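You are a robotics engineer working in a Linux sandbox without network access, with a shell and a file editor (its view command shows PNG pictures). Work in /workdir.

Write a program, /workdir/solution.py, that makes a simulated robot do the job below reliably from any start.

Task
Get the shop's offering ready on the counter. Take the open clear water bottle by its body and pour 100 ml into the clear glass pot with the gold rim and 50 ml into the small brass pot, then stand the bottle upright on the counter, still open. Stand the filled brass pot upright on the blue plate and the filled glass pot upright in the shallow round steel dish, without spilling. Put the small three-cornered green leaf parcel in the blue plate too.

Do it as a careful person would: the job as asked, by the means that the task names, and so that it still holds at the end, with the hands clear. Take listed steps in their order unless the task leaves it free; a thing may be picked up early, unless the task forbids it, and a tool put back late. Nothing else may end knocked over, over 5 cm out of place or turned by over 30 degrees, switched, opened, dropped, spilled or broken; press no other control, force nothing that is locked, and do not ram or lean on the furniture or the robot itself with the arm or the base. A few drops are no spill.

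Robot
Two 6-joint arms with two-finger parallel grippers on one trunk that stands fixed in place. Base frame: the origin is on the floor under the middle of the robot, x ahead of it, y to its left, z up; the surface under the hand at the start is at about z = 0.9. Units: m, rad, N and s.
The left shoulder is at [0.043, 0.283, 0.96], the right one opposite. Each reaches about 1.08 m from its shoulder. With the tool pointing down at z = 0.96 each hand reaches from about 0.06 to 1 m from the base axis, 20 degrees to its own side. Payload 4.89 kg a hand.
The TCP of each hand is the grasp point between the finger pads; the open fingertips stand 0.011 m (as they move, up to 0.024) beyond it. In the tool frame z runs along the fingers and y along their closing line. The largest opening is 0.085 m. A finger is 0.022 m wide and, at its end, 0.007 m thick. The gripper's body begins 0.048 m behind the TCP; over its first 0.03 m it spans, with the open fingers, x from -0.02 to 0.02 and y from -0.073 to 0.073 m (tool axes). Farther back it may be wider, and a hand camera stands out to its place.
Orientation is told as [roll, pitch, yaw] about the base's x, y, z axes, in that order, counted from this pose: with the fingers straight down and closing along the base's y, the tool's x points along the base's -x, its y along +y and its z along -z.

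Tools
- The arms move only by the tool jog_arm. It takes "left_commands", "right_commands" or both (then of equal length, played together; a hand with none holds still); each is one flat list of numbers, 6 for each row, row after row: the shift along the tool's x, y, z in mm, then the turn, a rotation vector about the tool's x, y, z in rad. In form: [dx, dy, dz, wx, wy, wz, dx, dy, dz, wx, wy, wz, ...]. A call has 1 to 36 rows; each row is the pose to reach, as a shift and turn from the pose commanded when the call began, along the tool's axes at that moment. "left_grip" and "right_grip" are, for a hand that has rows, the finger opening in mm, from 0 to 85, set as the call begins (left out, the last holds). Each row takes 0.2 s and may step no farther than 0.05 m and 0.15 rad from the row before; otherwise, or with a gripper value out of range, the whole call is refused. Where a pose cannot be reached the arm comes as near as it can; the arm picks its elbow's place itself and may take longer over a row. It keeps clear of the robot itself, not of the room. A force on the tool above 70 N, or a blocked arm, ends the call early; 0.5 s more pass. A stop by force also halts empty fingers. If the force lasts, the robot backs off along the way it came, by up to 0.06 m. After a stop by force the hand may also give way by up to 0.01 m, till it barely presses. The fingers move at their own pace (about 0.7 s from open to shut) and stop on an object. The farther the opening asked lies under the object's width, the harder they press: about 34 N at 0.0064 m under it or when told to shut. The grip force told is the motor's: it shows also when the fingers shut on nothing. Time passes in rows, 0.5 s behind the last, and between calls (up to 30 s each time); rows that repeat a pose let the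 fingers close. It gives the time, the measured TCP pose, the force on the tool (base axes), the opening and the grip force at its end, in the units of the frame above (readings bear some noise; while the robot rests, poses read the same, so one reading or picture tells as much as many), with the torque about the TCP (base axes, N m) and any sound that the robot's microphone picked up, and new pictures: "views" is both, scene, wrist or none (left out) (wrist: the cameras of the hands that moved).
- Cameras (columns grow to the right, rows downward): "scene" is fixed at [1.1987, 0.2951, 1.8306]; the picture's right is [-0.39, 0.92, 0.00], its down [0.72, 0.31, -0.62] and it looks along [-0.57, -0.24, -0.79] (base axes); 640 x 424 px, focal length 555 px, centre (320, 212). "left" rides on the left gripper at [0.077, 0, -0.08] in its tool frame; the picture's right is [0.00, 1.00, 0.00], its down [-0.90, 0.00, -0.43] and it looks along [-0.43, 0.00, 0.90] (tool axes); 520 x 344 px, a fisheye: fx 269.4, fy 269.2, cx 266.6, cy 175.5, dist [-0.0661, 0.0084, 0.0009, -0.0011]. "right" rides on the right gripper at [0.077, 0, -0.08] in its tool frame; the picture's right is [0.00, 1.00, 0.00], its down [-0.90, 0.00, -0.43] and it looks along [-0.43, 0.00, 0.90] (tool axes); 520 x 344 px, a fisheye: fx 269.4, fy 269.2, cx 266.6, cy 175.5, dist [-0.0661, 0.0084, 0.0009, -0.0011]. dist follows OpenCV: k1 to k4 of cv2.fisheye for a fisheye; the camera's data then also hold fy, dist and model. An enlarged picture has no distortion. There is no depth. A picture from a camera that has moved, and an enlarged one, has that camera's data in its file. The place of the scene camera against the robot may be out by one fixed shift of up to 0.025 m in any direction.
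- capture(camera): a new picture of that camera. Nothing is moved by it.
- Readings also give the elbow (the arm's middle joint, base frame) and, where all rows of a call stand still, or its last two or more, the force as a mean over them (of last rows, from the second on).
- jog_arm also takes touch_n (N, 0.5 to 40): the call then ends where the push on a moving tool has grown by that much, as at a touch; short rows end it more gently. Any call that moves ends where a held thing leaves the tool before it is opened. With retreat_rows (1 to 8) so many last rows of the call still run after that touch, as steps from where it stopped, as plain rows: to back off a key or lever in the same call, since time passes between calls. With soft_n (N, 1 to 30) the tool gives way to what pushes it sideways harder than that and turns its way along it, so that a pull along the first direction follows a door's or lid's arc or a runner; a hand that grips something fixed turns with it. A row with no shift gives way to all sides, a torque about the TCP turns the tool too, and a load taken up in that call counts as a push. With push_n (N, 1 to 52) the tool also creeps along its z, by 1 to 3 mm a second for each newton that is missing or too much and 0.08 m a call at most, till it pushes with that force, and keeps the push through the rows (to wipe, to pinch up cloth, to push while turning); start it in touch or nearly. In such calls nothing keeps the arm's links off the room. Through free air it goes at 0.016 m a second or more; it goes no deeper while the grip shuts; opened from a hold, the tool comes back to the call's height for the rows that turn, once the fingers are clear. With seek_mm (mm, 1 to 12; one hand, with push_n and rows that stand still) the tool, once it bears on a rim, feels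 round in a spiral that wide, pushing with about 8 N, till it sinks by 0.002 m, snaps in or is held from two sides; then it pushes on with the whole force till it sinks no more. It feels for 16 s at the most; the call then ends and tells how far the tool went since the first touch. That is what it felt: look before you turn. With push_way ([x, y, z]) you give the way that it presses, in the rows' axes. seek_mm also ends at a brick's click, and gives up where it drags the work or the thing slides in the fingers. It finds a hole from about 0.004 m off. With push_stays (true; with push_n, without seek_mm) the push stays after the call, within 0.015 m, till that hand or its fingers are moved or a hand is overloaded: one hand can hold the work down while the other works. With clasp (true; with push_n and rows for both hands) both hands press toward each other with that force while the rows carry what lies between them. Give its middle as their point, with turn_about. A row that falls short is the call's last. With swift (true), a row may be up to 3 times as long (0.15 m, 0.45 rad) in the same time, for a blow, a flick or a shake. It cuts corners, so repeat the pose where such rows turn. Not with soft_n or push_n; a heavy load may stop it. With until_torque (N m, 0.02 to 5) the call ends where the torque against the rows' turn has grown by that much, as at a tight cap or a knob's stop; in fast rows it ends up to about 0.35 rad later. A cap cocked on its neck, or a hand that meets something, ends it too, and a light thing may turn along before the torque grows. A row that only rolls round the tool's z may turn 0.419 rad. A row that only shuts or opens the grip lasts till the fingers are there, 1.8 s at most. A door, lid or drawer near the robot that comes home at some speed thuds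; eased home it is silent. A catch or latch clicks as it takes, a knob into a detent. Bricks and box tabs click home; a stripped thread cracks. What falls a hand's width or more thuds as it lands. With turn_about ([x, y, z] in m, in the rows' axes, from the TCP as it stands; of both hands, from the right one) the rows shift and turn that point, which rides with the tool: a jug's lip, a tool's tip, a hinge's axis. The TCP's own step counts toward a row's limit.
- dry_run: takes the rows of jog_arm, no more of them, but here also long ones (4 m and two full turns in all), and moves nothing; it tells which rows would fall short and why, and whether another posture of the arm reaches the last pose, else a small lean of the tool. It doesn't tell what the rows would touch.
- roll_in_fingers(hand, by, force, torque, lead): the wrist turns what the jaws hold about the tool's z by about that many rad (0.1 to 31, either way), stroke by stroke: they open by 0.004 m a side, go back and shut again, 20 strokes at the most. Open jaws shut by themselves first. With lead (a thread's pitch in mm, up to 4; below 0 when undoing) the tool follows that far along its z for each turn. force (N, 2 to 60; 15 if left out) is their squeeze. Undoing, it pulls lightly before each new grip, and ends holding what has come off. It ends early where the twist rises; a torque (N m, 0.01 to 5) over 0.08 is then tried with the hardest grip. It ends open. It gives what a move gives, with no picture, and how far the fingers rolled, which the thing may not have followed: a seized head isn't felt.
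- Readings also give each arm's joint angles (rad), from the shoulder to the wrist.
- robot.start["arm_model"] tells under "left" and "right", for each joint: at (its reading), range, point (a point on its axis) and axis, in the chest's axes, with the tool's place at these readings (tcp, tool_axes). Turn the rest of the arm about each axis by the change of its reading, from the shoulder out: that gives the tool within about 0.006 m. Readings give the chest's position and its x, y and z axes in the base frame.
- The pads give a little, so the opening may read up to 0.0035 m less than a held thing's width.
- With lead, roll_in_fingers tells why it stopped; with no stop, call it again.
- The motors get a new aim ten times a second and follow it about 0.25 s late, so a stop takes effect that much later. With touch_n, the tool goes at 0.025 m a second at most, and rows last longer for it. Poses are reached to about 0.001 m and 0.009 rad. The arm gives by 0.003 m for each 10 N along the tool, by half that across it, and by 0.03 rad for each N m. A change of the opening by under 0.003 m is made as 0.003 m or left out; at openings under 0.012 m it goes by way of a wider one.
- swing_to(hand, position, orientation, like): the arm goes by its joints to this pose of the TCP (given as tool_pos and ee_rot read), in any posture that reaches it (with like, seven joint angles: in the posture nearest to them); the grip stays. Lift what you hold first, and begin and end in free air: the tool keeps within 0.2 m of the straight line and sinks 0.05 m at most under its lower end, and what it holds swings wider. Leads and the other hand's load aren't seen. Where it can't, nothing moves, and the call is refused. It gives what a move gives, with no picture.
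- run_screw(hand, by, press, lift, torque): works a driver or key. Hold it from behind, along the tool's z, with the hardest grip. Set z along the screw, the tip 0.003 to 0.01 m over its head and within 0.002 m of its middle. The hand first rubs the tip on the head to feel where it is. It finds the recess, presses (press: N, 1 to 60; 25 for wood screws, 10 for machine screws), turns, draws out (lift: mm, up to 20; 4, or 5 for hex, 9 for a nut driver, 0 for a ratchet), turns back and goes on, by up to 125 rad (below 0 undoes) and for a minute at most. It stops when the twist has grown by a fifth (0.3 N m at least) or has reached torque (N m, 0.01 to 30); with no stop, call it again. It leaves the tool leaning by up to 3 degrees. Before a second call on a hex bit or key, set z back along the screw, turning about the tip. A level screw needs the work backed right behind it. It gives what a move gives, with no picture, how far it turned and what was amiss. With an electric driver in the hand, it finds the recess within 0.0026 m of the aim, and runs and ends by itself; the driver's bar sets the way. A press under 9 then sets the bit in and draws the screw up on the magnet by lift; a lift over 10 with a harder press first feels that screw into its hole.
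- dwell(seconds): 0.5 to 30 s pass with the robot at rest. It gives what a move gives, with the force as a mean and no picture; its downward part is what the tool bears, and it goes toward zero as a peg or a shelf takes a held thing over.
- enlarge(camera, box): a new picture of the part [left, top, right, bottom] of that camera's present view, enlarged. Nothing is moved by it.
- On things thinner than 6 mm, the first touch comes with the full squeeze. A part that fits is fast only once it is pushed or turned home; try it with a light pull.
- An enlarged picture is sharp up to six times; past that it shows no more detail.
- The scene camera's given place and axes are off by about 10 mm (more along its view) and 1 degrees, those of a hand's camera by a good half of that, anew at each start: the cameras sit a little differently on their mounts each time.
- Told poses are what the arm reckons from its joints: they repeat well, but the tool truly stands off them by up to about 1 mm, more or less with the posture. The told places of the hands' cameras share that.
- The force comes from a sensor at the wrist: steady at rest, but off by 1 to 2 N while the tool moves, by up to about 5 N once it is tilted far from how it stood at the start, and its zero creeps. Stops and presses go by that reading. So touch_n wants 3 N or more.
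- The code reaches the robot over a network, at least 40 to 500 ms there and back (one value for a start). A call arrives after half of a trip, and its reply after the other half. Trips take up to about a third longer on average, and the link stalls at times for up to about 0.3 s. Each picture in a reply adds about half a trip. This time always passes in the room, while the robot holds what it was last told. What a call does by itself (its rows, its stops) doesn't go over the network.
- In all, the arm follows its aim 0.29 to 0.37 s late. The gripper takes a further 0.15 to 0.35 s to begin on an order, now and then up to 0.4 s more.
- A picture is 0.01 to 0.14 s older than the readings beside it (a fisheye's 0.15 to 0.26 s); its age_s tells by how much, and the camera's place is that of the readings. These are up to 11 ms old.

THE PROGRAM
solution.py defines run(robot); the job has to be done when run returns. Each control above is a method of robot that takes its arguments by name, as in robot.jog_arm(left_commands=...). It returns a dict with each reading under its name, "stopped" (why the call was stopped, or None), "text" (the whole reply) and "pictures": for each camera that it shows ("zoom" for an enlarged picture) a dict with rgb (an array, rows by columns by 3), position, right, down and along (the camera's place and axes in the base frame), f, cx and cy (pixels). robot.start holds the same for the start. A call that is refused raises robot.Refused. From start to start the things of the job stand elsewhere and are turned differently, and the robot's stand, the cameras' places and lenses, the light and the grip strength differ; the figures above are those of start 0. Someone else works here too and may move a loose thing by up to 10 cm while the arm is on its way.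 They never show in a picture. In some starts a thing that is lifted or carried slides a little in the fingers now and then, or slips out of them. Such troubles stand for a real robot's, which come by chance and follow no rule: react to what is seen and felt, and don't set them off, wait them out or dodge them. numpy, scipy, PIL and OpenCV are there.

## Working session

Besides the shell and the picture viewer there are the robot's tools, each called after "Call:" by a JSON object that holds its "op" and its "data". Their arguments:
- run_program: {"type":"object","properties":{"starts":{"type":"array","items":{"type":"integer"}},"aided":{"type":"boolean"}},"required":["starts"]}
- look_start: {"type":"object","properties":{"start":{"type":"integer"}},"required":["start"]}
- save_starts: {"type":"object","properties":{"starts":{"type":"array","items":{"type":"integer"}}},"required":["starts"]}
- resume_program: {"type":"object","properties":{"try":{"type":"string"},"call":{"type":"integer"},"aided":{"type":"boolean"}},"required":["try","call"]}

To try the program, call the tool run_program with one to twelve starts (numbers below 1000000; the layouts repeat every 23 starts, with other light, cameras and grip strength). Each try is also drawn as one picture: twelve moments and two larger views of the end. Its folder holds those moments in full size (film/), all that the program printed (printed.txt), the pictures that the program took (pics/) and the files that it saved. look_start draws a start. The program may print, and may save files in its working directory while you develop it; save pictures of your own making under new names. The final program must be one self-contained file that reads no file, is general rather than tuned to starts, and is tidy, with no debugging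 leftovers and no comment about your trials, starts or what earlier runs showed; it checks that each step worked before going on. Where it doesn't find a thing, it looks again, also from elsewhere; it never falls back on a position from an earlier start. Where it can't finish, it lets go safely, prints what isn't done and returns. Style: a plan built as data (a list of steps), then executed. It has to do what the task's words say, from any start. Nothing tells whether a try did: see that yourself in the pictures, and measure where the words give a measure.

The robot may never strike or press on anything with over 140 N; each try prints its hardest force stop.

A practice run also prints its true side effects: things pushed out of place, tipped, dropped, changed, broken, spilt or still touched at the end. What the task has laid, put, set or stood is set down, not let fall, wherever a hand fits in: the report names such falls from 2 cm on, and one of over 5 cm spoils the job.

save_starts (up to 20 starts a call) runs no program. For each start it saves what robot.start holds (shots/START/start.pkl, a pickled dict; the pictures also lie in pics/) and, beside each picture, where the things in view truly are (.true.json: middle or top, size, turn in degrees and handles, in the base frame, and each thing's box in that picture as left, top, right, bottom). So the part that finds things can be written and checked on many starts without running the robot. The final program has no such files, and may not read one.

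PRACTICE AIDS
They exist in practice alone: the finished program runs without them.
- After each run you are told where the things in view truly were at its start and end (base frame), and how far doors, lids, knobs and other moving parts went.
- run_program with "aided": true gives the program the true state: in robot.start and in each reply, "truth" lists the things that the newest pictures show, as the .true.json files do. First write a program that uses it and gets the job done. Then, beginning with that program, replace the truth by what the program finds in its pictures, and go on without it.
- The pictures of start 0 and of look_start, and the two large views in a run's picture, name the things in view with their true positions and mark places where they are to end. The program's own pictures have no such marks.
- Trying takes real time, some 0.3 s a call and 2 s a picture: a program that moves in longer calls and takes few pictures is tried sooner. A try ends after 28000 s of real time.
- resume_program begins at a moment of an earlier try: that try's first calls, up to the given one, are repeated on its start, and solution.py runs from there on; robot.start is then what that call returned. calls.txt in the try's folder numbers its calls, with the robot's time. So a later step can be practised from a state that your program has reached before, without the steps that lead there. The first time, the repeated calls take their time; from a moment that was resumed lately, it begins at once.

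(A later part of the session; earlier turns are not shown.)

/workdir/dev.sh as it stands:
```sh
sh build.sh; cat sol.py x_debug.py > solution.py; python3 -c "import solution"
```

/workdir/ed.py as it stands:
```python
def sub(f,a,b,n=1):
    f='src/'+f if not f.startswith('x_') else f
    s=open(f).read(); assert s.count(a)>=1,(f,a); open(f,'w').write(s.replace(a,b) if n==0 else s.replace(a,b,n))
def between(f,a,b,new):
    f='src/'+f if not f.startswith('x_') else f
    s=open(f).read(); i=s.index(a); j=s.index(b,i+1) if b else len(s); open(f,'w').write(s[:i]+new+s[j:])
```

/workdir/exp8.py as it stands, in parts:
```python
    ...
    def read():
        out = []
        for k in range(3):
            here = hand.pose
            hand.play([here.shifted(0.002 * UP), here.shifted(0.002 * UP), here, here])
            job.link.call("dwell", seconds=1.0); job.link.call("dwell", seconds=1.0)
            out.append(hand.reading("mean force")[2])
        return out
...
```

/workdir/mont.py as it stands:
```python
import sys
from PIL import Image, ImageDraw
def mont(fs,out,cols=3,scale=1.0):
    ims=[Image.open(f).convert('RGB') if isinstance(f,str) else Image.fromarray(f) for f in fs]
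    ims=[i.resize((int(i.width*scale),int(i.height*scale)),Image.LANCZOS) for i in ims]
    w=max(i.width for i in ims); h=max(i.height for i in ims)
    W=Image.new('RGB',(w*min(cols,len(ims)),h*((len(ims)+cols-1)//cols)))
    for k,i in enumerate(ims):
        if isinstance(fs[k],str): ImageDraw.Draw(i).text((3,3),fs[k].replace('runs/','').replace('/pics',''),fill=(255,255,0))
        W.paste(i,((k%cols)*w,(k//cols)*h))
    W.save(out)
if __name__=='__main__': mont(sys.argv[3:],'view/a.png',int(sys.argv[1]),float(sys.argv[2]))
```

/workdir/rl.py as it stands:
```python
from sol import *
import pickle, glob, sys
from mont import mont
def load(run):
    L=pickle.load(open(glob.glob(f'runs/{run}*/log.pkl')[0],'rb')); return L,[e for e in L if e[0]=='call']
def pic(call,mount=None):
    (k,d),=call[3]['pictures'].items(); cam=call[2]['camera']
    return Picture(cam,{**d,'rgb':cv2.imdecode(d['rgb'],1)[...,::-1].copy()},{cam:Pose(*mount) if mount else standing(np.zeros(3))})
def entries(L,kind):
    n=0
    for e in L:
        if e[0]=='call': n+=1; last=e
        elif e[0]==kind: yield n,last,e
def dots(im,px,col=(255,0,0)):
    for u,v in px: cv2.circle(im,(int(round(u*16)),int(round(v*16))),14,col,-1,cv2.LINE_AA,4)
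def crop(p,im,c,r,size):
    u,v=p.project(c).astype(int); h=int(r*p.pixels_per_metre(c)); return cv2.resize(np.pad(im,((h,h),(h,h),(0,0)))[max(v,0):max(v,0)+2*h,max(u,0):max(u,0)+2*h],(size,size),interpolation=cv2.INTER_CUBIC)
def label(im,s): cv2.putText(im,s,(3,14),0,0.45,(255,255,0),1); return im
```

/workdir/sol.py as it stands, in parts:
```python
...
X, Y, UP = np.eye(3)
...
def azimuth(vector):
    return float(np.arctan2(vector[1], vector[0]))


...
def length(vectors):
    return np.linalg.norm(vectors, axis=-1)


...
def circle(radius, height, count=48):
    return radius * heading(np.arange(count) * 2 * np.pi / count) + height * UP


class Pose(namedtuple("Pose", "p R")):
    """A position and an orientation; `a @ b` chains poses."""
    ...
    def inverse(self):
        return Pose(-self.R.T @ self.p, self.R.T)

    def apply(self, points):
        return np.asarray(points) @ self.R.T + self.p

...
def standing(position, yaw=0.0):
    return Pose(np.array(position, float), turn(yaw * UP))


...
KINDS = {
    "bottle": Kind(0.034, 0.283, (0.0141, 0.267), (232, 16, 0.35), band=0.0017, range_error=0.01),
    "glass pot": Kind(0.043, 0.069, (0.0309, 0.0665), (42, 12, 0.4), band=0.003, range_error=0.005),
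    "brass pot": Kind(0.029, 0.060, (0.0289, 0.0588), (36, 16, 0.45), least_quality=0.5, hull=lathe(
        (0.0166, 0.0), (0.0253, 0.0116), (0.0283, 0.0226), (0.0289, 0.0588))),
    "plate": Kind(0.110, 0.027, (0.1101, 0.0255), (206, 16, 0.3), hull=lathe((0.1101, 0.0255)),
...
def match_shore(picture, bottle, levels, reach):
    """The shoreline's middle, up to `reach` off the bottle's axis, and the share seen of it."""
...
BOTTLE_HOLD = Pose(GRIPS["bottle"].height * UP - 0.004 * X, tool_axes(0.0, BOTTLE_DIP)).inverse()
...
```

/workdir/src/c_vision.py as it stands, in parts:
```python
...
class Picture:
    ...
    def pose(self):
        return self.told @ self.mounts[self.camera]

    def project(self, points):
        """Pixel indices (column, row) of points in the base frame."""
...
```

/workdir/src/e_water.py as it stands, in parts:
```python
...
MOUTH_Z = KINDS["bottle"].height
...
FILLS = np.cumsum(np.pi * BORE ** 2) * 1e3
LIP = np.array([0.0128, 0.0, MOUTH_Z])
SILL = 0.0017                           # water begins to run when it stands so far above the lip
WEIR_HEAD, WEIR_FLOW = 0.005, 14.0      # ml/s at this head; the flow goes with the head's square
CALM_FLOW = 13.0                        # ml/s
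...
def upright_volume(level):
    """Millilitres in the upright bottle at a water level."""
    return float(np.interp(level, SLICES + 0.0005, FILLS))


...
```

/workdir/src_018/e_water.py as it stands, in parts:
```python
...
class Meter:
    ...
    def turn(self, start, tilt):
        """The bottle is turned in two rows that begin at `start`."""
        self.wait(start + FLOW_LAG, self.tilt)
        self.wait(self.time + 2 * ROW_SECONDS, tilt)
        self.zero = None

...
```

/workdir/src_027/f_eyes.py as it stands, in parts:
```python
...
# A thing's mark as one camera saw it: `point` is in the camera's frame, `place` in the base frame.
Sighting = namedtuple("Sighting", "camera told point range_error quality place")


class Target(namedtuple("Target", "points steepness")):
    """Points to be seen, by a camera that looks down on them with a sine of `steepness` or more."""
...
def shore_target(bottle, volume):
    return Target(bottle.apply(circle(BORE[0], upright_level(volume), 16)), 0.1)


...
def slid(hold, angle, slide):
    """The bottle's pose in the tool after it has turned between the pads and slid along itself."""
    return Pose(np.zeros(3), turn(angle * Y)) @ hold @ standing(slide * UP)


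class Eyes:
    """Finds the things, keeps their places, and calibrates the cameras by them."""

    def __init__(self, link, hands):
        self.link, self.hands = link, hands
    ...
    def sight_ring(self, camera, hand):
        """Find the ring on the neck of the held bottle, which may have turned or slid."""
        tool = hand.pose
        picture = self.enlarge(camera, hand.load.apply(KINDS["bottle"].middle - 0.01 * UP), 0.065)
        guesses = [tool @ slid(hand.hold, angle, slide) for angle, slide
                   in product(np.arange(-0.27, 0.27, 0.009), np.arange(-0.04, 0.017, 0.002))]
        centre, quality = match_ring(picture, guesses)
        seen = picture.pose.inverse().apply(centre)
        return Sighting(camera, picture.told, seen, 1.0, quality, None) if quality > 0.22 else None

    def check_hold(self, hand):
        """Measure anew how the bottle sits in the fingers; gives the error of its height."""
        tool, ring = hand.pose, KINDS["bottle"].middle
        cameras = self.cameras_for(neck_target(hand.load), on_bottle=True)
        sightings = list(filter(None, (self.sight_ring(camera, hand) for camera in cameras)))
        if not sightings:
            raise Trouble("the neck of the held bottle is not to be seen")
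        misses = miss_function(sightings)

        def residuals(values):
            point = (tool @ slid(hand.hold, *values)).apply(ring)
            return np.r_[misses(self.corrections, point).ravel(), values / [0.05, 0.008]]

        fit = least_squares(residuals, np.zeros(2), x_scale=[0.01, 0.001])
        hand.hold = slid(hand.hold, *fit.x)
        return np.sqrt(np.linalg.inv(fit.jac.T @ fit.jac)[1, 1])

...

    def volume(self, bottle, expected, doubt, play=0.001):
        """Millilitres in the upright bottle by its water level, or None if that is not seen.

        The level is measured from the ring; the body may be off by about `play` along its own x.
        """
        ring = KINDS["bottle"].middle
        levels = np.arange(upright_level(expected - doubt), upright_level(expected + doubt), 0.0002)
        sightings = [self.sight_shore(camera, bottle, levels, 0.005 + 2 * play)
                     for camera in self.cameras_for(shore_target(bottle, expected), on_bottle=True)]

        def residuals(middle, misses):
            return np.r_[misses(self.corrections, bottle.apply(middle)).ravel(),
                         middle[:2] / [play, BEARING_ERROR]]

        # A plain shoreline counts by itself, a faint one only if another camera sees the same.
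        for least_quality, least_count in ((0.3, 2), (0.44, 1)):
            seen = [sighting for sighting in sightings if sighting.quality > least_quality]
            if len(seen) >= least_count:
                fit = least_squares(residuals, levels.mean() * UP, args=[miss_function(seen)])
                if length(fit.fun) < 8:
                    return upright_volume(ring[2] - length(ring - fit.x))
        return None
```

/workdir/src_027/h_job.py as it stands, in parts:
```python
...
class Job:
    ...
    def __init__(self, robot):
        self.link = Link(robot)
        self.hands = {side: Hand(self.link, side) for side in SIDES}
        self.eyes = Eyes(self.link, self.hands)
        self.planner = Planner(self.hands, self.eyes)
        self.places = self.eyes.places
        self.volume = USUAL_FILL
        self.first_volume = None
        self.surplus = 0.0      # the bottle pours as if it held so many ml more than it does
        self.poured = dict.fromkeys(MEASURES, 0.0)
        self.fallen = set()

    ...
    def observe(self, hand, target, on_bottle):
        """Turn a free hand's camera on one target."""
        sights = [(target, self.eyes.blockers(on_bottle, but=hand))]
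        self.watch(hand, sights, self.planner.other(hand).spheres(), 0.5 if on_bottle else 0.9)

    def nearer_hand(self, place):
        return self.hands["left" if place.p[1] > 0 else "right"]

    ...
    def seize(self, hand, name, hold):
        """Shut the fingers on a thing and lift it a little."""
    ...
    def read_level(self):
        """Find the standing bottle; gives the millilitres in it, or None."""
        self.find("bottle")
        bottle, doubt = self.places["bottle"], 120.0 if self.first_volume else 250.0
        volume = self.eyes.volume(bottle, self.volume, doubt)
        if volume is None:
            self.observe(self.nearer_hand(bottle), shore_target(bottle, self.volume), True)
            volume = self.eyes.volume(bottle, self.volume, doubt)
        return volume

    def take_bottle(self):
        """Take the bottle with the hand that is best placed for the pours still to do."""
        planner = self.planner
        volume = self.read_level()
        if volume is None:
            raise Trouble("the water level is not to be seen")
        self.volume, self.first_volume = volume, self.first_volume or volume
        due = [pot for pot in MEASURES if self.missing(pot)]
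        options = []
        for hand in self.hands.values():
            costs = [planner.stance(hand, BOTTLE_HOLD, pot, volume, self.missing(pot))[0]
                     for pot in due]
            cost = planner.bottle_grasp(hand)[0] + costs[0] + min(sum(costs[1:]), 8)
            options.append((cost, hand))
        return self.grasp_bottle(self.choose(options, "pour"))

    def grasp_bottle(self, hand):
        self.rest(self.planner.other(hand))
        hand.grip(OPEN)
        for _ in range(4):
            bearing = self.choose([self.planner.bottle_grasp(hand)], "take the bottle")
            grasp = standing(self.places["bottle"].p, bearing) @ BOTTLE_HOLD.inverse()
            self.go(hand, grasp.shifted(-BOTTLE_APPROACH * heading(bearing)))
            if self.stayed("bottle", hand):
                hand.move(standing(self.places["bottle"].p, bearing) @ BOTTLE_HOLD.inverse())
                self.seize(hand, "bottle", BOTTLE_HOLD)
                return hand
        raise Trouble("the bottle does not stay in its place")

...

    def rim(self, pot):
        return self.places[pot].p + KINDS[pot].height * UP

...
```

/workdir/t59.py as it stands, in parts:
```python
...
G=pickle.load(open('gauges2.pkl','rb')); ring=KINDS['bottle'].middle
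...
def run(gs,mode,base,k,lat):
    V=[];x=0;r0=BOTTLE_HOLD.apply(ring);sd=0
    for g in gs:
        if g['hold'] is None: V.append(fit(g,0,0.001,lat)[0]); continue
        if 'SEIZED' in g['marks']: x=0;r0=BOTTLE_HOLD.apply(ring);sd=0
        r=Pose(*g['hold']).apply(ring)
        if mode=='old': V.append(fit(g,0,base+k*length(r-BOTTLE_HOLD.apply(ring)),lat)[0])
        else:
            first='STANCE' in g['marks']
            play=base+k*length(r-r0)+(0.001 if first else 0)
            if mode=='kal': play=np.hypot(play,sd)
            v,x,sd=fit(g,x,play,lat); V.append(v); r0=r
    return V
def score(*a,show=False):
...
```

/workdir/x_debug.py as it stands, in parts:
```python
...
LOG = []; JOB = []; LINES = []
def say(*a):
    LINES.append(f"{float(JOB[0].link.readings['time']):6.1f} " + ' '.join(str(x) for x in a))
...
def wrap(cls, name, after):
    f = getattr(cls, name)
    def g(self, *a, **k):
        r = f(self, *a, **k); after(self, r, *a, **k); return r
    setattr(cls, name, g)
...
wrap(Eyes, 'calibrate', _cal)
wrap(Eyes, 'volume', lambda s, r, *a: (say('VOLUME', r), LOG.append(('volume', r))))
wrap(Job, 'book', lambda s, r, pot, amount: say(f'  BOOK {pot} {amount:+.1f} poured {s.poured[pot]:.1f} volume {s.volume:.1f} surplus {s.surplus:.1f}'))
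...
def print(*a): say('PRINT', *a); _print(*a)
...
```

```bash
cd /workdir; grep -E 'level|VOLUME|hold turn|STANCE|BOOK' runs/025_start1055/log.txt | cut -c1-120 | tail -42; cat > t60.py <<'E'
# add old-format runs to gauges3.pkl by matching the shoreline anew
from rl import *
import re, os
from multiprocessing import Pool
ring=KINDS['bottle'].middle
def one(d):
    L=pickle.load(open(d+'/log.pkl','rb'))
    S=[l for l in open(d+'/log.txt') if re.match(r' *[\d.]+ +(VOLUME|STANCE|SEIZED \w+ bottle)',l)]
    marks=[];cur=[]
    for l in S:
        if 'VOLUME' in l: marks.append(cur);cur=[]
        else: cur.append(l.split()[1])
    out=[];cur=[];hold=None;dose=0
    for e in L:
        if e[0]=='call': last=e
        elif e[0]=='hold': hold=Pose(*e[1])
        elif e[0]=='dose': dose+=e[2]
        elif e[0]=='level':
            b=Pose(*e[3]); p=pic(last,e[4]); held=hold is not None and b.p[2]>0.9005
            play=0.0015+0.25*length(hold.apply(ring)-BOTTLE_HOLD.apply(ring)) if held else 0.001
            c,q=match_shore(p,b,np.arange(e[2][0]-0.012,e[2][0]+0.012,0.0002),0.005+2*play)
            cur.append(dict(cam=e[1],q=q,l=b.inverse().apply(c),eye=b.inverse().apply(p.pose.p)))
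        elif e[0]=='volume':
            out.append(dict(v=e[1],s=cur,hold=tuple(hold) if held else None,marks=marks[len(out)],dose=dose));cur=[];dose=0
    return d,out
if __name__=='__main__':
    D=[d for d in sorted(glob.glob('runs/02[0125]_*')) if os.path.exists(d+'/log.pkl') and '025_start1052' not in d]
    with Pool(6) as P: G=dict(P.map(one,D))
    pickle.dump(G,open('gauges3.pkl','wb')); print(len(G))
E
nproc; time python t60.py
```

```text
 239.1   level scene [0.1166 0.5741] 387.3 #165
 239.1 VOLUME 388.9065820322916
 246.6   hold turn -6.69 ring [-17.3   0.   -8.9] w 0.0627 sd 0.5
 250.2   BOOK brass pot +33.0 poured 33.0 volume 355.9 surplus -4.7
 262.2   hold turn -6.43 ring [-16.5   0.  -10.5] w 0.0627 sd 0.5
 265.1   level right [0.11   0.5094] 365.1 #177
 265.1   level scene [0.1098 0.5488] 364.4 #178
 265.1 VOLUME 364.95557899567046
 265.1   BOOK brass pot -9.0 poured 24.0 volume 365.0 surplus -4.7
 272.4   hold turn -6.55 ring [-17.    0.   -8.9] w 0.0627 sd 0.5
 276.0   BOOK brass pot +19.7 poured 43.7 volume 345.3 surplus -10.1
 287.0   hold turn -8.33 ring [-21.4   0.  -10.5] w 0.0627 sd 0.5
 290.3   level right [0.1072 0.4791] 355.7 #190
 290.3   level scene [0.1018 0.411 ] 337.4 #191
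 290.3 VOLUME 355.69658597416253
 290.3   BOOK brass pot -10.4 poured 33.2 volume 355.7 surplus -10.1
 297.8   hold turn -8.15 ring [-19.7   0.  -18.8] w 0.0627 sd 0.5
 301.6   hold turn -8.16 ring [-19.8   0.  -18.6] w 0.0627 sd 0.5
 305.4   BOOK brass pot +13.5 poured 46.7 volume 342.2 surplus -16.4
 315.9   hold turn -8.07 ring [-19.3   0.  -20.8] w 0.0623 sd 0.5
 318.9   level right [0.1068 0.5348] 354.3 #207
 318.9   level scene [0.1058 0.3106] 351.0 #208
 318.9 VOLUME 353.6002190496225
 318.9   BOOK brass pot -11.4 poured 35.3 volume 353.6 surplus -16.4
 326.4   hold turn -8.08 ring [-19.6   0.  -18.4] w 0.0627 sd 0.5
 330.0   BOOK brass pot +12.1 poured 47.4 volume 341.5 surplus -23.3
 340.4   hold turn -8.13 ring [-19.5   0.  -20.4] w 0.0627 sd 0.5
 343.3   level right [0.104  0.4872] 344.9 #220
 343.3   level scene [0.1058 0.3258] 351.0 #221
 343.3 VOLUME 346.2394901079585
 343.3   BOOK brass pot -4.8 poured 42.7 volume 346.2 surplus -23.3
 350.7   hold turn -8.21 ring [-19.9   0.  -18.8] w 0.0627 sd 0.5
 354.3   BOOK brass pot +7.2 poured 49.9 volume 339.0 surplus -26.1
 364.7   hold turn -7.87 ring [-18.8   0.  -20.7] w 0.0623 sd 0.5
 367.7   level right [0.1022 0.4932] 338.8 #233
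 367.7   level scene [0.1058 0.3163] 351.0 #234
 367.7 VOLUME 338.79733077197193
 367.7   BOOK brass pot +0.2 poured 50.1 volume 338.8 surplus -26.1
 383.2   hold turn -7.63 ring [-18.5   0.  -18.7] w 0.0623 sd 0.5
 393.5   level right [0.0947 0.8277] 313.4 #251
 393.5   level scene [0.0939 0.6822] 310.7 #252
 393.5 VOLUME 312.5398893322267
2
31
real	0m26.246s
user	0m47.576s
sys	0m2.659s
```

```bash
cd /workdir; cat > t61.py <<'E'
import t59
from t59 import *
G3=pickle.load(open('gauges3.pkl','rb')); G.update(G3)
for a in [('old',.0015,.25,.0006),('old',.0005,0,.0015)]+[('inc',b,k,l) for b in(.0003,.0006) for k in(.15,.25,.4) for l in(.0006,.001,.0015)]: score(*a)
gs=G['runs/025_start1055']
for g in gs: print(g['marks'],round(g['dose']),[(s['cam'],round(float(s['q']),2),(1e3*s['l']).round(1).tolist(),round(np.degrees(azimuth(s['eye'])))) for s in g['s']])
for a in [('old',.0015,.25,.0006),('inc',.0003,.25,.0015),('inc',.0006,.25,.001),('inc',.0006,.4,.001),('inc',.0006,.4,.0006)]: print(a,np.round(np.array(run(gs,*a),float)))
E
python t61.py
```

```text
('old', 0.0015, 0.25, 0.0006) 57 total mean -0.5 rms 3.84 max 16.5 | jumps rms 2.70 max 10.4
('old', 0.0005, 0, 0.0015) 56 total mean -1.3 rms 3.13 max 9.7 | jumps rms 2.77 max 10.7
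('inc', 0.0003, 0.15, 0.0006) 57 total mean -1.1 rms 3.32 max 9.5 | jumps rms 2.67 max 14.4
('inc', 0.0003, 0.15, 0.001) 57 total mean -1.1 rms 3.22 max 9.3 | jumps rms 2.60 max 15.6
('inc', 0.0003, 0.15, 0.0015) 57 total mean -1.1 rms 3.26 max 9.2 | jumps rms 2.63 max 16.1
('inc', 0.0003, 0.25, 0.0006) 57 total mean -1.0 rms 3.29 max 9.5 | jumps rms 2.65 max 13.9
('inc', 0.0003, 0.25, 0.001) 57 total mean -1.0 rms 3.16 max 9.4 | jumps rms 2.59 max 15.8
('inc', 0.0003, 0.25, 0.0015) 57 total mean -1.0 rms 3.15 max 9.2 | jumps rms 2.62 max 16.8
('inc', 0.0003, 0.4, 0.0006) 57 total mean -0.9 rms 3.27 max 9.4 | jumps rms 2.65 max 13.3
('inc', 0.0003, 0.4, 0.001) 57 total mean -0.9 rms 3.13 max 9.4 | jumps rms 2.59 max 15.7
('inc', 0.0003, 0.4, 0.0015) 57 total mean -0.9 rms 3.09 max 9.3 | jumps rms 2.63 max 17.4
('inc', 0.0006, 0.15, 0.0006) 57 total mean -0.9 rms 3.33 max 9.3 | jumps rms 2.71 max 13.6
('inc', 0.0006, 0.15, 0.001) 57 total mean -0.9 rms 3.15 max 9.2 | jumps rms 2.61 max 15.4
('inc', 0.0006, 0.15, 0.0015) 57 total mean -0.9 rms 3.12 max 9.0 | jumps rms 2.63 max 16.3
('inc', 0.0006, 0.25, 0.0006) 57 total mean -0.9 rms 3.33 max 9.5 | jumps rms 2.70 max 13.1
('inc', 0.0006, 0.25, 0.001) 57 total mean -0.8 rms 3.14 max 9.3 | jumps rms 2.61 max 15.4
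('inc', 0.0006, 0.25, 0.0015) 57 total mean -0.8 rms 3.08 max 9.1 | jumps rms 2.64 max 16.8
('inc', 0.0006, 0.4, 0.0006) 57 total mean -0.8 rms 3.33 max 9.8 | jumps rms 2.70 max 12.4
('inc', 0.0006, 0.4, 0.001) 57 total mean -0.7 rms 3.14 max 9.3 | jumps rms 2.62 max 15.3
('inc', 0.0006, 0.4, 0.0015) 57 total mean -0.7 rms 3.06 max 9.2 | jumps rms 2.66 max 17.2
[] 0 [('left', 0.63, [0.0, 0.0, 146.2], 80), ('right', 0.73, [0.0, 0.0, 146.2], -84), ('scene', 0.7, [0.0, 0.0, 146.2], -1)]
['SEIZED', 'STANCE'] 0 [('right', 0.68, [-0.3, 0.4, 144.9], 37), ('scene', 0.73, [0.4, 0.2, 146.7], 118)]
[] 72 [('right', 0.62, [-0.9, 1.2, 125.8], 37), ('scene', 0.6, [-0.5, -0.3, 126.6], 119)]
[] 24 [('right', 0.58, [-1.4, 1.8, 120.4], 37), ('scene', 0.62, [-0.2, -0.1, 121.2], 119)]
[] 12 [('right', 0.59, [-1.1, 1.5, 117.3], 37), ('scene', 0.57, [0.1, 0.0, 118.7], 119)]
[] 5 [('right', 0.59, [-1.0, 1.4, 115.8], 37), ('scene', 0.54, [-0.2, -0.1, 116.6], 119)]
['STANCE'] 0 [('right', 0.53, [-0.0, 0.2, 117.0], 12), ('scene', 0.58, [-3.2, 0.3, 116.6], 85)]
[] 33 [('right', 0.53, [0.0, -0.2, 109.8], 12), ('scene', 0.55, [-3.3, 0.3, 109.4], 85)]
[] 20 [('right', 0.47, [-0.9, 4.3, 107.4], 12), ('scene', 0.52, [-7.4, 0.6, 105.0], 85)]
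[] 14 [('right', 0.51, [-1.0, 5.1, 106.8], 12), ('scene', 0.61, [-11.6, 1.0, 102.2], 85)]
[] 12 [('right', 0.48, [-1.0, 5.0, 104.0], 12), ('scene', 0.61, [-12.6, 1.1, 99.4], 86)]
[] 7 [('right', 0.48, [-0.9, 4.4, 102.2], 12), ('scene', 0.59, [-12.4, 1.0, 97.6], 86)]
[] 0 [('right', 0.82, [0.5, -0.2, 94.9], -114), ('scene', 0.65, [0.0, 0.0, 94.3], 3)]
('old', 0.0015, 0.25, 0.0006) [487. 486. 420. 402. 392. 386. 384. 359. 345. 334. 323. 316. 314.]
('inc', 0.0003, 0.25, 0.0015) [487. 485. 419. 401. 392. 386. 385. 360. 347. 334. 324. 318. 314.]
('inc', 0.0006, 0.25, 0.001) [487. 485. 419. 402. 392. 386. 384. 360. 346. 333. 323. 316. 314.]
('inc', 0.0006, 0.4, 0.001) [487. 485. 419. 402. 392. 386. 384. 359. 345. 333. 323. 316. 314.]
('inc', 0.0006, 0.4, 0.0006) [487. 486. 420. 402. 392. 386. 384. 359. 345. 334. 323. 316. 314.]
```

```bash
cd /workdir; cat > t62.py <<'E'
import t59
from t59 import *
G3=pickle.load(open('gauges3.pkl','rb')); G.update(G3)
score('inc',.0006,.4,.0012,show=True)
E
python t62.py | awk '{e=$7+0; if (e>4.5||e<-4.5||$0~/[ \[-]([6-9]|1[0-9])\.[0-9]? /||$0~/[ -]([6-9]|1[0-9])\.[0-9 ]?\]/) print}'
```

```text
026_start1052 101 49 stand 150 err -0.6 jumps [-1.9  6.7 -4.2] slide 2
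027_start1065 101 49 stand 156 err -5.6 jumps [2.  2.9 0.7] slide 1
028_start1073 101 53 stand 146 err +8.0 jumps [-1.9 -3.4 -2.7] slide 33
028_start1074 100 49 stand 153 err -4.8 jumps [ 4.6  1.9 -1.7] slide 3
020_start1035 102 52 stand 160 err -5.6 jumps [ 0.1  5.7 -0.2] slide 18
022_start1046 102 53 stand 149 err +5.9 jumps [-6.3  1.1 -0.7] slide 1
022_start1047 103 48 stand 161 err -9.2 jumps [4.1 2.  3.1] slide 32
025_start1050 97 49 stand 141 err +5.2 jumps [-3.7 -2.8  1.3] slide 13
025_start1051 102 50 stand 157 err -5.1 jumps [-8.3 16.3 -2.9] slide 6
025_start1055 100 68 stand 174 err -5.7 jumps [2.  1.5 2.3] slide 28
('inc', 0.0006, 0.4, 0.0012) 57 total mean -0.7 rms 3.10 max 9.2 | jumps rms 2.63 max 16.3
```

```bash
cd /workdir; cat > t63.py <<'E'
import t59
from t59 import *
G3=pickle.load(open('gauges3.pkl','rb')); G.update(G3)
for d in sys.argv[1:]:
    gs=G['runs/'+d]; print(d)
    A=[run(gs,*a) for a in [('old',.0015,.25,.0006),('inc',.0006,.4,.0012),('kal',.0006,.4,.0012)]]
    for i,g in enumerate(gs): print(np.round([a[i] or 0 for a in A]),g['marks'],round(g['dose']),g['hold'] and (1e3*BOTTLE_HOLD.inverse().apply(Pose(*g['hold']).apply(ring))-1e3*ring).round(1),[(s['cam'],round(float(s['q']),2),(1e3*s['l']).round(1).tolist(),round(np.degrees(azimuth(s['eye'])))) for s in g['s']])
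E
python t63.py 025_start1051 022_start1047 028_start1073 026_start1052
```

```text
025_start1051
[591. 591. 591.] [] 0 None [('left', 0.66, [-0.5, 0.1, 176.8], 80), ('right', 0.68, [0.5, 0.1, 176.8], -81), ('scene', 0.75, [0.0, 0.0, 177.6], 67)]
[597. 600. 600.] ['SEIZED', 'STANCE'] 0 [-11.1   0.   -6.1] [('left', 0.68, [-0.5, -4.2, 179.8], -7), ('scene', 0.69, [-0.2, -1.2, 179.0], -7)]
[519. 535. 532.] [] 72 [-10.5   0.   -6. ] [('left', 0.7, [-0.6, -4.4, 160.3], -7), ('scene', 0.37, [-0.2, -1.5, 175.6], -8)]
[510. 510. 510.] [] 25 [-10.7   0.   -6. ] [('left', 0.6, [-0.6, -4.8, 153.9], -7), ('scene', 0.36, [-0.2, -1.3, 151.9], -7)]
[500. 504. 504.] [] 10 [-11.8   0.   -6.7] [('left', 0.65, [-0.6, -4.7, 151.7], -7), ('scene', 0.39, [-0.3, -2.2, 150.3], -7)]
[489. 498. 496.] [] 8 [-12.6   0.   -6.7] [('left', 0.65, [-0.6, -4.8, 149.3], -7), ('scene', 0.42, [-0.1, -0.9, 149.9], -7)]
[482. 482. 481.] ['STANCE'] 0 [-5.2  0.  -2.7] [('left', 0.7, [-2.3, -2.7, 146.1], -40), ('scene', 0.64, [-2.7, -2.3, 146.9], -50)]
[448. 448. 448.] [] 33 [-5.5  0.  -2.2] [('left', 0.6, [-2.9, -3.5, 136.2], -40), ('scene', 0.62, [-2.3, -2.0, 136.8], -49)]
[432. 432. 431.] [] 13 [-5.6  0.  -2.2] [('left', 0.56, [-2.9, -3.5, 131.6], -40), ('scene', 0.68, [-2.7, -2.3, 132.0], -50)]
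[435. 435. 435.] [] 0 None [('left', 0.7, [0.9, 0.4, 130.2], 115), ('scene', 0.69, [0.0, 0.0, 131.0], 69)]
022_start1047
[553. 553. 553.] [] 0 None [('right', 0.7, [0.0, 0.0, 165.4], -81), ('left', 0.53, [0.5, -0.1, 165.4], 83), ('scene', 0.67, [0.4, 0.3, 166.0], -49)]
[548. 549. 549.] ['SEIZED', 'STANCE'] 0 [  0.9   0.  -16.2] [('right', 0.67, [-0.4, 0.5, 164.7], 39), ('scene', 0.61, [-2.1, -0.2, 164.5], 96)]
[494. 494. 494.] [] 72 [  1.1   0.  -16.6] [('right', 0.58, [-0.8, 1.0, 148.0], 39), ('scene', 0.76, [-0.8, -0.1, 148.6], 96)]
[468. 467. 467.] [] 30 [  1.    0.  -16.3] [('right', 0.6, [-0.7, 0.9, 140.2], 39), ('scene', 0.75, [-0.7, -0.1, 140.6], 95)]
[454. 454. 454.] [] 14 [ -2.2   0.  -19.9] [('right', 0.55, [-1.3, 1.5, 136.1], 39), ('scene', 0.57, [-1.0, -0.1, 136.5], 96)]
[445. 445. 445.] [] 4 [ -2.1   0.  -20.2] [('right', 0.57, [-1.3, 1.7, 134.3], 39), ('scene', 0.49, [-2.1, -0.2, 133.5], 95)]
[444. 443. 443.] ['STANCE'] 0 [-13.2   0.  -24.4] [('right', 0.55, [-1.5, 3.6, 134.9], 23), ('scene', 0.52, [-3.3, 2.1, 134.7], 57)]
[411. 409. 409.] [] 33 [-12.9   0.  -24. ] [('right', 0.56, [-1.0, 2.4, 125.1], 23), ('scene', 0.53, [-2.6, 1.7, 124.3], 58)]
[398. 396. 397.] [] 13 [-13.4   0.  -24. ] [('right', 0.54, [-1.1, 2.5, 121.3], 23), ('scene', 0.55, [-2.7, 1.7, 120.5], 58)]
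[396. 395. 395.] [] 3 [-16.8   0.  -27.5] [('right', 0.55, [-1.2, 2.9, 121.1], 23), ('scene', 0.62, [-3.5, 2.2, 120.3], 58)]
[392. 392. 392.] [] 0 None [('scene', 0.53, [-0.4, -0.3, 117.4], -54), ('right', 0.46, [0.0, 0.0, 118.4], -143)]
028_start1073
[588. 589. 589.] [] 0 None [('right', 0.65, [0.0, 0.0, 176.4], -83), ('left', 0.55, [-1.0, 0.1, 175.8], 85), ('scene', 0.72, [0.0, 0.0, 176.6], 60)]
[591. 590. 590.] ['SEIZED', 'STANCE'] 0 [ -1.7   0.  -14.9] [('right', 0.62, [-1.0, 0.2, 176.7], 78), ('scene', 0.76, [0.0, -0.0, 176.1], -167)]
[528. 528. 528.] [] 72 [ -8.4   0.  -21.2] [('right', 0.64, [-1.9, 0.4, 158.2], 77), ('scene', 0.5, [-0.1, 0.6, 157.2], -168)]
[504. 503. 503.] [] 26 [-11.7   0.  -26.8] [('right', 0.63, [-2.6, 0.6, 151.0], 77), ('scene', 0.32, [0.0, -0.1, 149.2], -167)]
[489. 489. 489.] [] 11 [-15.3   0.  -29.7] [('right', 0.5, [-5.1, 1.1, 147.3], 78)]
[493. 493. 493.] ['STANCE'] 0 [-14.9   0.  -29.3] [('right', 0.51, [-2.3, 3.2, 148.7], 36), ('scene', 0.42, [0.0, 0.1, 144.1], 177)]
[462. 463. 463.] [] 33 [-15.2   0.  -29.3] [('right', 0.45, [-1.4, 2.0, 140.3], 35)]
[450. 450. 450.] [] 15 [-15.3   0.  -29.1] [('right', 0.46, [-1.1, 1.6, 136.5], 36)]
[432. 440. 438.] [] 7 [-15.    0.  -29.2] [('right', 0.5, [-3.1, 4.4, 133.5], 36)]
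[442. 442. 442.] [] 0 None [('scene', 0.69, [0.0, 0.0, 133.3], 68), ('right', 0.62, [-0.7, 0.7, 132.5], -132)]
026_start1052
[454. 454. 454.] [] 0 None [('right', 0.69, [0.5, -0.0, 137.2], -95), ('left', 0.66, [-0.5, -0.0, 136.0], 94), ('scene', 0.65, [0.5, 0.1, 136.4], -73)]
[457. 456. 456.] ['SEIZED', 'STANCE'] 0 [-0.1  0.  -3.2] [('left', 0.67, [-0.7, -1.8, 137.0], -22), ('scene', 0.67, [0.8, -1.4, 136.6], -149)]
[383. 383. 383.] [] 72 [ 0.1  0.  -3. ] [('left', 0.61, [-0.9, -2.3, 115.0], -22), ('scene', 0.41, [0.8, -1.3, 115.0], -149)]
[365. 365. 365.] [] 20 [ 0.2  0.  -3. ] [('left', 0.6, [-1.3, -3.2, 109.5], -22), ('scene', 0.39, [0.8, -1.3, 109.7], -149)]
[356. 355. 355.] [] 8 [ 0.4  0.  -3. ] [('left', 0.62, [-1.1, -2.8, 107.1], -22), ('scene', 0.41, [1.3, -2.2, 106.5], -150)]
[348. 349. 349.] ['STANCE'] 0 [-1.1  0.  -2. ] [('left', 0.58, [-1.2, -1.5, 105.8], -38)]
[313. 314. 313.] [] 33 [-1.   0.  -1.9] [('left', 0.5, [-1.8, -2.3, 95.8], -38)]
[299. 300. 298.] [] 12 [-0.8  0.  -1.8] [('left', 0.53, [-1.6, -2.0, 91.6], -38)]
[304. 304. 304.] [] 0 None [('left', 0.85, [0.8, 0.5, 91.1], 123), ('scene', 0.74, [1.0, 0.3, 92.9], -72)]
```

```bash
cd /workdir; sed -i "s/+(0.001 if first else 0)//" t59.py; cat > t61.py <<'E'
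import t59
from t59 import *
G3=pickle.load(open('gauges3.pkl','rb')); G.update(G3); gs=G['runs/025_start1055']; del G['runs/025_start1051']
for a in [('old',.0015,.25,.0006)]+[('inc',b,k,l) for b in(.0002,.0004,.0007) for k in(.25,.4,.6) for l in(.0006,.0012)]: score(*a); print('     ',np.round(np.array(run(gs,*a),float))[6:],np.round(np.array(run(G['runs/028_start1073'],*a),float))[5:])
E
python t61.py | paste - - | cut -c1-190
```

```text
('old', 0.0015, 0.25, 0.0006) 56 total mean -0.6 rms 3.87 max 16.5 | jumps rms 2.62 max 10.4	      [384. 359. 345. 334. 323. 316. 314.] [493. 462. 450. 432. 442.]
('inc', 0.0002, 0.25, 0.0006) 56 total mean -1.0 rms 3.23 max 9.4 | jumps rms 2.24 max 7.5	      [384. 359. 346. 334. 324. 317. 314.] [493. 461. 448. 439. 442.]
('inc', 0.0002, 0.25, 0.0012) 56 total mean -0.9 rms 3.09 max 9.1 | jumps rms 2.16 max 7.2	      [385. 360. 347. 334. 324. 317. 314.] [493. 463. 450. 440. 442.]
('inc', 0.0002, 0.4, 0.0006) 56 total mean -0.9 rms 3.23 max 9.5 | jumps rms 2.27 max 7.6	      [384. 359. 346. 334. 324. 317. 314.] [493. 461. 448. 439. 442.]
('inc', 0.0002, 0.4, 0.0012) 56 total mean -0.8 rms 3.08 max 9.3 | jumps rms 2.12 max 6.9	      [384. 360. 345. 333. 323. 316. 314.] [493. 462. 449. 439. 442.]
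('inc', 0.0002, 0.6, 0.0006) 56 total mean -0.8 rms 3.21 max 9.7 | jumps rms 2.33 max 7.6	      [384. 359. 345. 334. 324. 316. 314.] [493. 461. 448. 439. 442.]
('inc', 0.0002, 0.6, 0.0012) 56 total mean -0.7 rms 3.06 max 9.4 | jumps rms 2.12 max 6.6	      [384. 360. 345. 333. 323. 316. 314.] [493. 462. 449. 439. 442.]
('inc', 0.0004, 0.25, 0.0006) 56 total mean -0.8 rms 3.22 max 9.3 | jumps rms 2.30 max 7.6	      [384. 359. 346. 334. 324. 316. 314.] [493. 462. 449. 439. 442.]
('inc', 0.0004, 0.25, 0.0012) 56 total mean -0.8 rms 3.04 max 9.1 | jumps rms 2.14 max 7.0	      [385. 360. 346. 334. 324. 317. 314.] [493. 463. 450. 440. 442.]
('inc', 0.0004, 0.4, 0.0006) 56 total mean -0.8 rms 3.24 max 9.7 | jumps rms 2.35 max 7.6	      [384. 359. 345. 334. 323. 316. 314.] [493. 462. 449. 439. 442.]
('inc', 0.0004, 0.4, 0.0012) 56 total mean -0.7 rms 3.05 max 9.2 | jumps rms 2.13 max 6.8	      [384. 360. 345. 333. 323. 316. 314.] [493. 462. 449. 439. 442.]
('inc', 0.0004, 0.6, 0.0006) 56 total mean -0.7 rms 3.25 max 10.0 | jumps rms 2.40 max 7.6	      [384. 359. 345. 334. 323. 316. 314.] [493. 462. 449. 439. 442.]
('inc', 0.0004, 0.6, 0.0012) 56 total mean -0.6 rms 3.04 max 9.3 | jumps rms 2.15 max 6.5	      [384. 360. 345. 333. 323. 316. 314.] [493. 462. 449. 439. 442.]
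('inc', 0.0007, 0.25, 0.0006) 56 total mean -0.7 rms 3.28 max 10.2 | jumps rms 2.41 max 7.6	      [384. 359. 346. 334. 323. 316. 314.] [493. 462. 449. 438. 442.]
('inc', 0.0007, 0.25, 0.0012) 56 total mean -0.6 rms 3.03 max 9.0 | jumps rms 2.17 max 6.9	      [385. 360. 346. 333. 323. 316. 314.] [493. 463. 450. 439. 442.]
('inc', 0.0007, 0.4, 0.0006) 56 total mean -0.7 rms 3.31 max 10.5 | jumps rms 2.44 max 7.6	      [384. 359. 345. 334. 323. 316. 314.] [493. 462. 449. 438. 442.]
('inc', 0.0007, 0.4, 0.0012) 56 total mean -0.6 rms 3.05 max 9.1 | jumps rms 2.18 max 6.6	      [384. 360. 345. 333. 322. 316. 314.] [493. 462. 450. 439. 442.]
('inc', 0.0007, 0.6, 0.0006) 56 total mean -0.7 rms 3.33 max 10.8 | jumps rms 2.49 max 8.0	      [384. 359. 345. 334. 323. 316. 314.] [493. 462. 449. 438. 442.]
('inc', 0.0007, 0.6, 0.0012) 56 total mean -0.5 rms 3.06 max 9.2 | jumps rms 2.21 max 6.4	      [384. 360. 344. 333. 322. 316. 314.] [493. 462. 450. 439. 442.]
```

```bash
cd /workdir; cat ed.py; python - <<'E'
from ed import *
between('f_eyes.py','    def volume(self, bottle, expected, doubt, play=0.001):','        levels = np.arange(','''    def water(self, bottle, expected, doubt, play=0.001):
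        """What the water level tells of the upright bottle, or None if it is not seen.

        The level is measured from the ring; the body may be off by about `play` along its own x.
        """
''')
sub('f_eyes.py','''                    return upright_volume(ring[2] - length(ring - fit.x))
''','''                    depth = length(RING - fit.x)
                    return Water(upright_volume(RING[2] - depth), -fit.x[0] / depth)
''')
sub('f_eyes.py','''Sighting = namedtuple("Sighting", "camera told point range_error quality place")
''','''Sighting = namedtuple("Sighting", "camera told point range_error quality place")
# The millilitres in the bottle, and by which angle its body is swung about the ring.
Water = namedtuple("Water", "volume swing")
''')
sub('f_eyes.py','''@ hold @ standing(slide * UP)
''','''@ hold @ standing(slide * UP)


def swung(hold, angle):
    """The bottle's pose in the tool with its body swung about the ring."""
    return hold @ Pose(RING, turn(angle * Y)) @ standing(-RING)
''')
sub('f_eyes.py','hand.load.apply(KINDS["bottle"].middle - 0.01 * UP)','hand.load.apply(RING - 0.01 * UP)')
sub('f_eyes.py','        tool, ring = hand.pose, KINDS["bottle"].middle\n','        tool = hand.pose\n')
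sub('f_eyes.py','.apply(ring)\n','.apply(RING)\n')
sub('e_water.py','LIP = np.array([0.0128, 0.0, MOUTH_Z])\n','LIP = np.array([0.0128, 0.0, MOUTH_Z])\nRING = KINDS["bottle"].middle           # the coloured ring on the neck\n')
between('h_job.py','        volume = self.eyes.volume(bottle, self.volume, doubt)\n        if volume is None:','    def take_bottle','''        water = self.eyes.water(bottle, self.volume, doubt)
        if not water:
            self.observe(self.nearer_hand(bottle), shore_target(bottle, self.volume), True)
            water = self.eyes.water(bottle, self.volume, doubt)
        return water and water.volume

''')
between('h_job.py','        ring = KINDS["bottle"].middle\n        play','    def rim(','''        play = 0.0004 + 0.3 * length(hand.hold.apply(RING) - self.gauged.apply(RING))
        water = error < 0.0012 and self.eyes.water(hand.load, self.volume, doubt, play)
        if not water:
            return None
        hand.hold = self.gauged = swung(hand.hold, water.swing)
        return water.volume

''')
sub('h_job.py','''                self.seize(hand, "bottle", BOTTLE_HOLD)
''','''                self.seize(hand, "bottle", BOTTLE_HOLD)
                self.gauged = BOTTLE_HOLD
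''')
sub('h_job.py','''        self.first_volume = None
''','''        self.first_volume = None
        self.gauged = None      # the bottle's pose in the hand when it was last known in full
''')
sub('x_debug.py',"wrap(Eyes, 'volume', lambda s, r, *a: (say('VOLUME', r), LOG.append(('volume', r))))","wrap(Eyes, 'water', lambda s, r, *a: (say('VOLUME', r and (round(r.volume, 1), round(float(np.degrees(r.swing)), 2))), LOG.append(('volume', r and r.volume))))")
E
diff -r src_027 src; grep -n 'volume' t22.py
```

```text
def sub(f,a,b,n=1):
    f='src/'+f if not f.startswith('x_') else f
    s=open(f).read(); assert s.count(a)>=1,(f,a); open(f,'w').write(s.replace(a,b) if n==0 else s.replace(a,b,n))
def between(f,a,b,new):
    f='src/'+f if not f.startswith('x_') else f
    s=open(f).read(); i=s.index(a); j=s.index(b,i+1) if b else len(s); open(f,'w').write(s[:i]+new+s[j:])
diff -r src_027/e_water.py src/e_water.py
12a13
> RING = KINDS["bottle"].middle           # the coloured ring on the neck
diff -r src_027/f_eyes.py src/f_eyes.py
15a16,17
> # The millilitres in the bottle, and by which angle its body is swung about the ring.
> Water = namedtuple("Water", "volume swing")
75a78,82
> def swung(hold, angle):
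>     """The bottle's pose in the tool with its body swung about the ring."""
>     return hold @ Pose(RING, turn(angle * Y)) @ standing(-RING)
> 
> 
243c250
<         picture = self.enlarge(camera, hand.load.apply(KINDS["bottle"].middle - 0.01 * UP), 0.065)
---
>         picture = self.enlarge(camera, hand.load.apply(RING - 0.01 * UP), 0.065)
252c259
<         tool, ring = hand.pose, KINDS["bottle"].middle
---
>         tool = hand.pose
260c267
<             point = (tool @ slid(hand.hold, *values)).apply(ring)
---
>             point = (tool @ slid(hand.hold, *values)).apply(RING)
273,274c280,281
<     def volume(self, bottle, expected, doubt, play=0.001):
<         """Millilitres in the upright bottle by its water level, or None if that is not seen.
---
>     def water(self, bottle, expected, doubt, play=0.001):
>         """What the water level tells of the upright bottle, or None if it is not seen.
278d284
<         ring = KINDS["bottle"].middle
293c299,300
<                     return upright_volume(ring[2] - length(ring - fit.x))
---
>                     depth = length(RING - fit.x)
>                     return Water(upright_volume(RING[2] - depth), -fit.x[0] / depth)
diff -r src_027/h_job.py src/h_job.py
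30a31
>         self.gauged = None      # the bottle's pose in the hand when it was last known in full
181,182c182,183
<         volume = self.eyes.volume(bottle, self.volume, doubt)
<         if volume is None:
---
>         water = self.eyes.water(bottle, self.volume, doubt)
>         if not water:
184,185c185,186
<             volume = self.eyes.volume(bottle, self.volume, doubt)
<         return volume
---
>             water = self.eyes.water(bottle, self.volume, doubt)
>         return water and water.volume
212a214
>                 self.gauged = BOTTLE_HOLD
222,224c224,229
<         ring = KINDS["bottle"].middle
<         play = 0.0015 + 0.25 * length(hand.hold.apply(ring) - BOTTLE_HOLD.apply(ring))
<         return self.eyes.volume(hand.load, self.volume, doubt, play) if error < 0.0012 else None
---
>         play = 0.0004 + 0.3 * length(hand.hold.apply(RING) - self.gauged.apply(RING))
>         water = error < 0.0012 and self.eyes.water(hand.load, self.volume, doubt, play)
>         if not water:
>             return None
>         hand.hold = self.gauged = swung(hand.hold, water.swing)
>         return water.volume
37:    e.look=lambda *a,**k:True; e.confirm=lambda n:True; e.search=lambda *a:[]; e.check_hold=lambda h:0; e.volume=lambda *a:V[0]
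```

```bash
cd /workdir; python - <<'E'
from ed import *
between('h_job.py','        water = error < 0.0012 and','    def rim(','''        water = self.eyes.water(hand.load, self.volume, doubt, play) if error < 0.0012 else None
        if water:
            hand.hold = self.gauged = swung(hand.hold, water.swing)
        return water and water.volume

''')
s=open('t22.py').read().replace("e.volume=lambda *a:V[0]","e.water=lambda *a:Water(V[0],0.0)"); open('t22.py','w').write(s)
E
sh dev.sh; awk 'length>100' sol.py; grep -c 'VOLUME None' runs/02[678]*/log.txt | grep -v ':0'; for f in runs/02[678]*/log.txt; do echo -n "$(grep -c DOSE $f)/$(grep -c VOLUME $f) "; done; echo; time python t22.py 0 5 2>&1 | tail -8; sed -n '/STEP stand the glass/,/STEP put/p' runs/028_start1074/log.txt | cut -c1-100
```

```text
7/11 5/9 5/9 5/9 6/10 5/9 5/9 6/10 4/8 7/11 6/10 5/9 5/9 5/9 5/9 6/10 6/10 5/9 7/11 5/9 6/10 5/9 6/10 7/11 5/9 6/10 6/10 6/10 
  0           ok t 233 cpu  5 jrate 1.3 high [0.0, 2.6, 1.8, 0.0] r-15,90,0 r15,90,0
  1           ok t 236 cpu  5 jrate 1.4 high [0.0, 2.6, 1.8, 0.0] r0,90,0 r30,90,0
  2           ok t 235 cpu  6 jrate 1.7 high [0.0, 2.4, 1.8, 0.0] r-15,90,0 r15,90,0
  3           ok t 240 cpu  6 jrate 1.4 high [0.0, 2.4, 1.8, 0.0] r-15,90,0 r30,90,0
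  4           ok t 232 cpu  6 jrate 1.5 high [0.0, 2.6, 1.8, 0.0] r-15,90,0 r30,90,0
MEAN high [0.   2.52 1.8  0.  ] more than usual [0 0 0 0] 5
 248.2 STEP stand the glass pot in the dish
 248.2   see glass pot right q1.00 [0 0 0]  #245
 248.2   see glass pot scene q0.93 [-1 -1  0]  #246
 248.2   see dish right q0.75 [-2 -1  0]  #247
 248.2   see dish scene q0.66 [ 0 -3  0]  #248
 248.2   route left [0.4  0.42 1.3 ] (3, np.float64(1.3))
 253.5   route right [ 0.58 -0.21  1.02] (3, np.float64(1.299))
 258.8   see glass pot right q1.00 [ 1 -1  0]  #254
 258.8   see glass pot scene q0.96 [-1 -1  0]  #255
 266.6   lower False [ 0.5759 -0.2128  0.9702]
 270.0 SEIZED right glass pot 0.0627 42.9
 270.0   see bottle left q0.97 [ 0 -1  0]  #260
 270.0   route right [ 0.55 -0.32  0.98] (3, np.float64(0.98))
 274.9   lower True [ 0.5531 -0.3229  0.9731]
 274.9 LANDED glass pot slide 3.1
 274.9   see dish right q0.76 [ 3 -5  0]  #264
 274.9   see dish scene q0.43 [-2 -2  0] GLIMPSE #265
 274.9   route right [ 0.53 -0.44  1.01] (3, np.float64(1.012))
 281.1   lower True [ 0.5317 -0.4439  0.9808]
 281.1 LANDED glass pot slide 3.7
 281.1   see dish right q0.60 [-3  5  0]  #269
 281.1   see dish scene q0.55 [-5  5  0]  #270
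 285.3   see glass pot right q1.00 [ 0 -1  0]  #273
 285.3   see glass pot scene q1.00 [ 0 -4  0]  #274
 285.3   see dish right q0.62 [ 1 -1  0]  #275
 285.3   see dish scene q0.55 [0 0 0]  #276
 285.3 STEP put the parcel in the plate
real	0m17.818s
user	0m28.470s
sys	0m1.050s
```

```bash
cd /workdir; cat t25.py; for r in runs/02[678]*; do awk '/LANDED glass/{n++} n==1 && /see dish (right|left)/{print $5,$6,$7,$8,$9; exit}' $r/log.txt; done | tr '\n' ';'
```

```text
# overlay of logged sightings: t25.py run n...
from rl import *
L,C=load(sys.argv[1]); ims=[]
n=0; S={}
for e in L:
    if e[0]=='call': n+=1
    if e[0]=='sight': S[n]=e
for n in map(int,sys.argv[2:]):
    p=pic(C[n-1]); im=p.rgb.astype(np.uint8).copy(); t=f'{n} {p.camera}'
    if n in S:
        _,name,cam,q,ok,pose,mount=S[n]; p.mounts={cam:Pose(*mount)}; pose=Pose(*pose)
        pts,nor=outline(p,KINDS[name],pose)
        for u in p.project(pose.apply(pts)): cv2.circle(im,tuple(int(round(v)) for v in u),1,(255,0,0),-1)
        t+=f' {name} q{q:.2f}'
    ims.append(label(cv2.resize(im,(int(400*im.shape[1]/im.shape[0]),400),interpolation=cv2.INTER_AREA),t))
mont(ims,'view/a.png',4,1)
q0.79 [-1 -1 0] #275;q0.74 [ 2 -4 0];q0.66 [-1 0 0] #257;q0.82 [-1 0 0] #254;q0.84 [-1 0 0] #270;q0.73 [ 2 -3 0];q0.55 [0 0 0] #246;q0.55 [1 1 0] #280;q0.74 [ 4 -5 0];q0.63 [1 0 0] #272;q0.76 [ 1 -3 0];q0.64 [ 2 -1 0];q0.77 [ 3 -2 0];q0.60 [0 1 0] #257;q0.76 [ 2 -6 0];q0.80 [-1 -1 0] #255;q0.60 [1 0 0] #270;q0.52 [-2 0 0] #249;q0.73 [ 3 -3 0];q0.71 [ 2 -5 0];q0.69 [ 2 -4 0];q0.76 [ 3 -5 0];q0.56 [0 1 0] #263;q0.56 [1 0 0] #273;q0.70 [0 1 0] #251;q0.84 [0 0 0] #266;q0.80 [1 0 0] #275;q0.75 [ 4 -4 0];
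```

```bash
cd /workdir; cat > t64.py <<'E'
# overlay the dish's creases: t64.py run:n ...
from rl import *
ims=[]
for a in sys.argv[1:]:
    r,n=a.split(':'); n=int(n); L,C=load(r)
    e=[e for k,_,e in entries(L,'sight') if k==n][0]; p=pic(C[n-1],e[6]); pose=Pose(*e[5])
    im=p.rgb.astype(np.uint8).copy(); raw=crop(p,im,pose.apply([0,0,.012]),0.075,440)
    for cr,col in zip(KINDS['dish'].creases,[(255,0,0),(0,255,0),(0,0,255),(255,255,0)]):
        for u in p.project(pose.apply(circle(*cr,40))): cv2.circle(im,tuple(int(round(v)) for v in u),0,col,-1)
    ims+= [label(raw,a),crop(p,im,pose.apply([0,0,.012]),0.075,440)]; print(a,p.rgb.shape,(p.pose.p-pose.p).round(3))
mont(ims,'view/a.png',4,1)
E
python t64.py 028_start1074:264 028_start1074:247 027_start1067:246 027_start1063:264
```

```text
028_start1074:264 (520, 520, 3) [-0.058  0.123  0.16 ]
028_start1074:247 (520, 520, 3) [-0.206  0.019  0.486]
027_start1067:246 (520, 520, 3) [-0.039  0.115  0.148]
027_start1063:264 (520, 520, 3) [-0.111  0.096  0.152]
```

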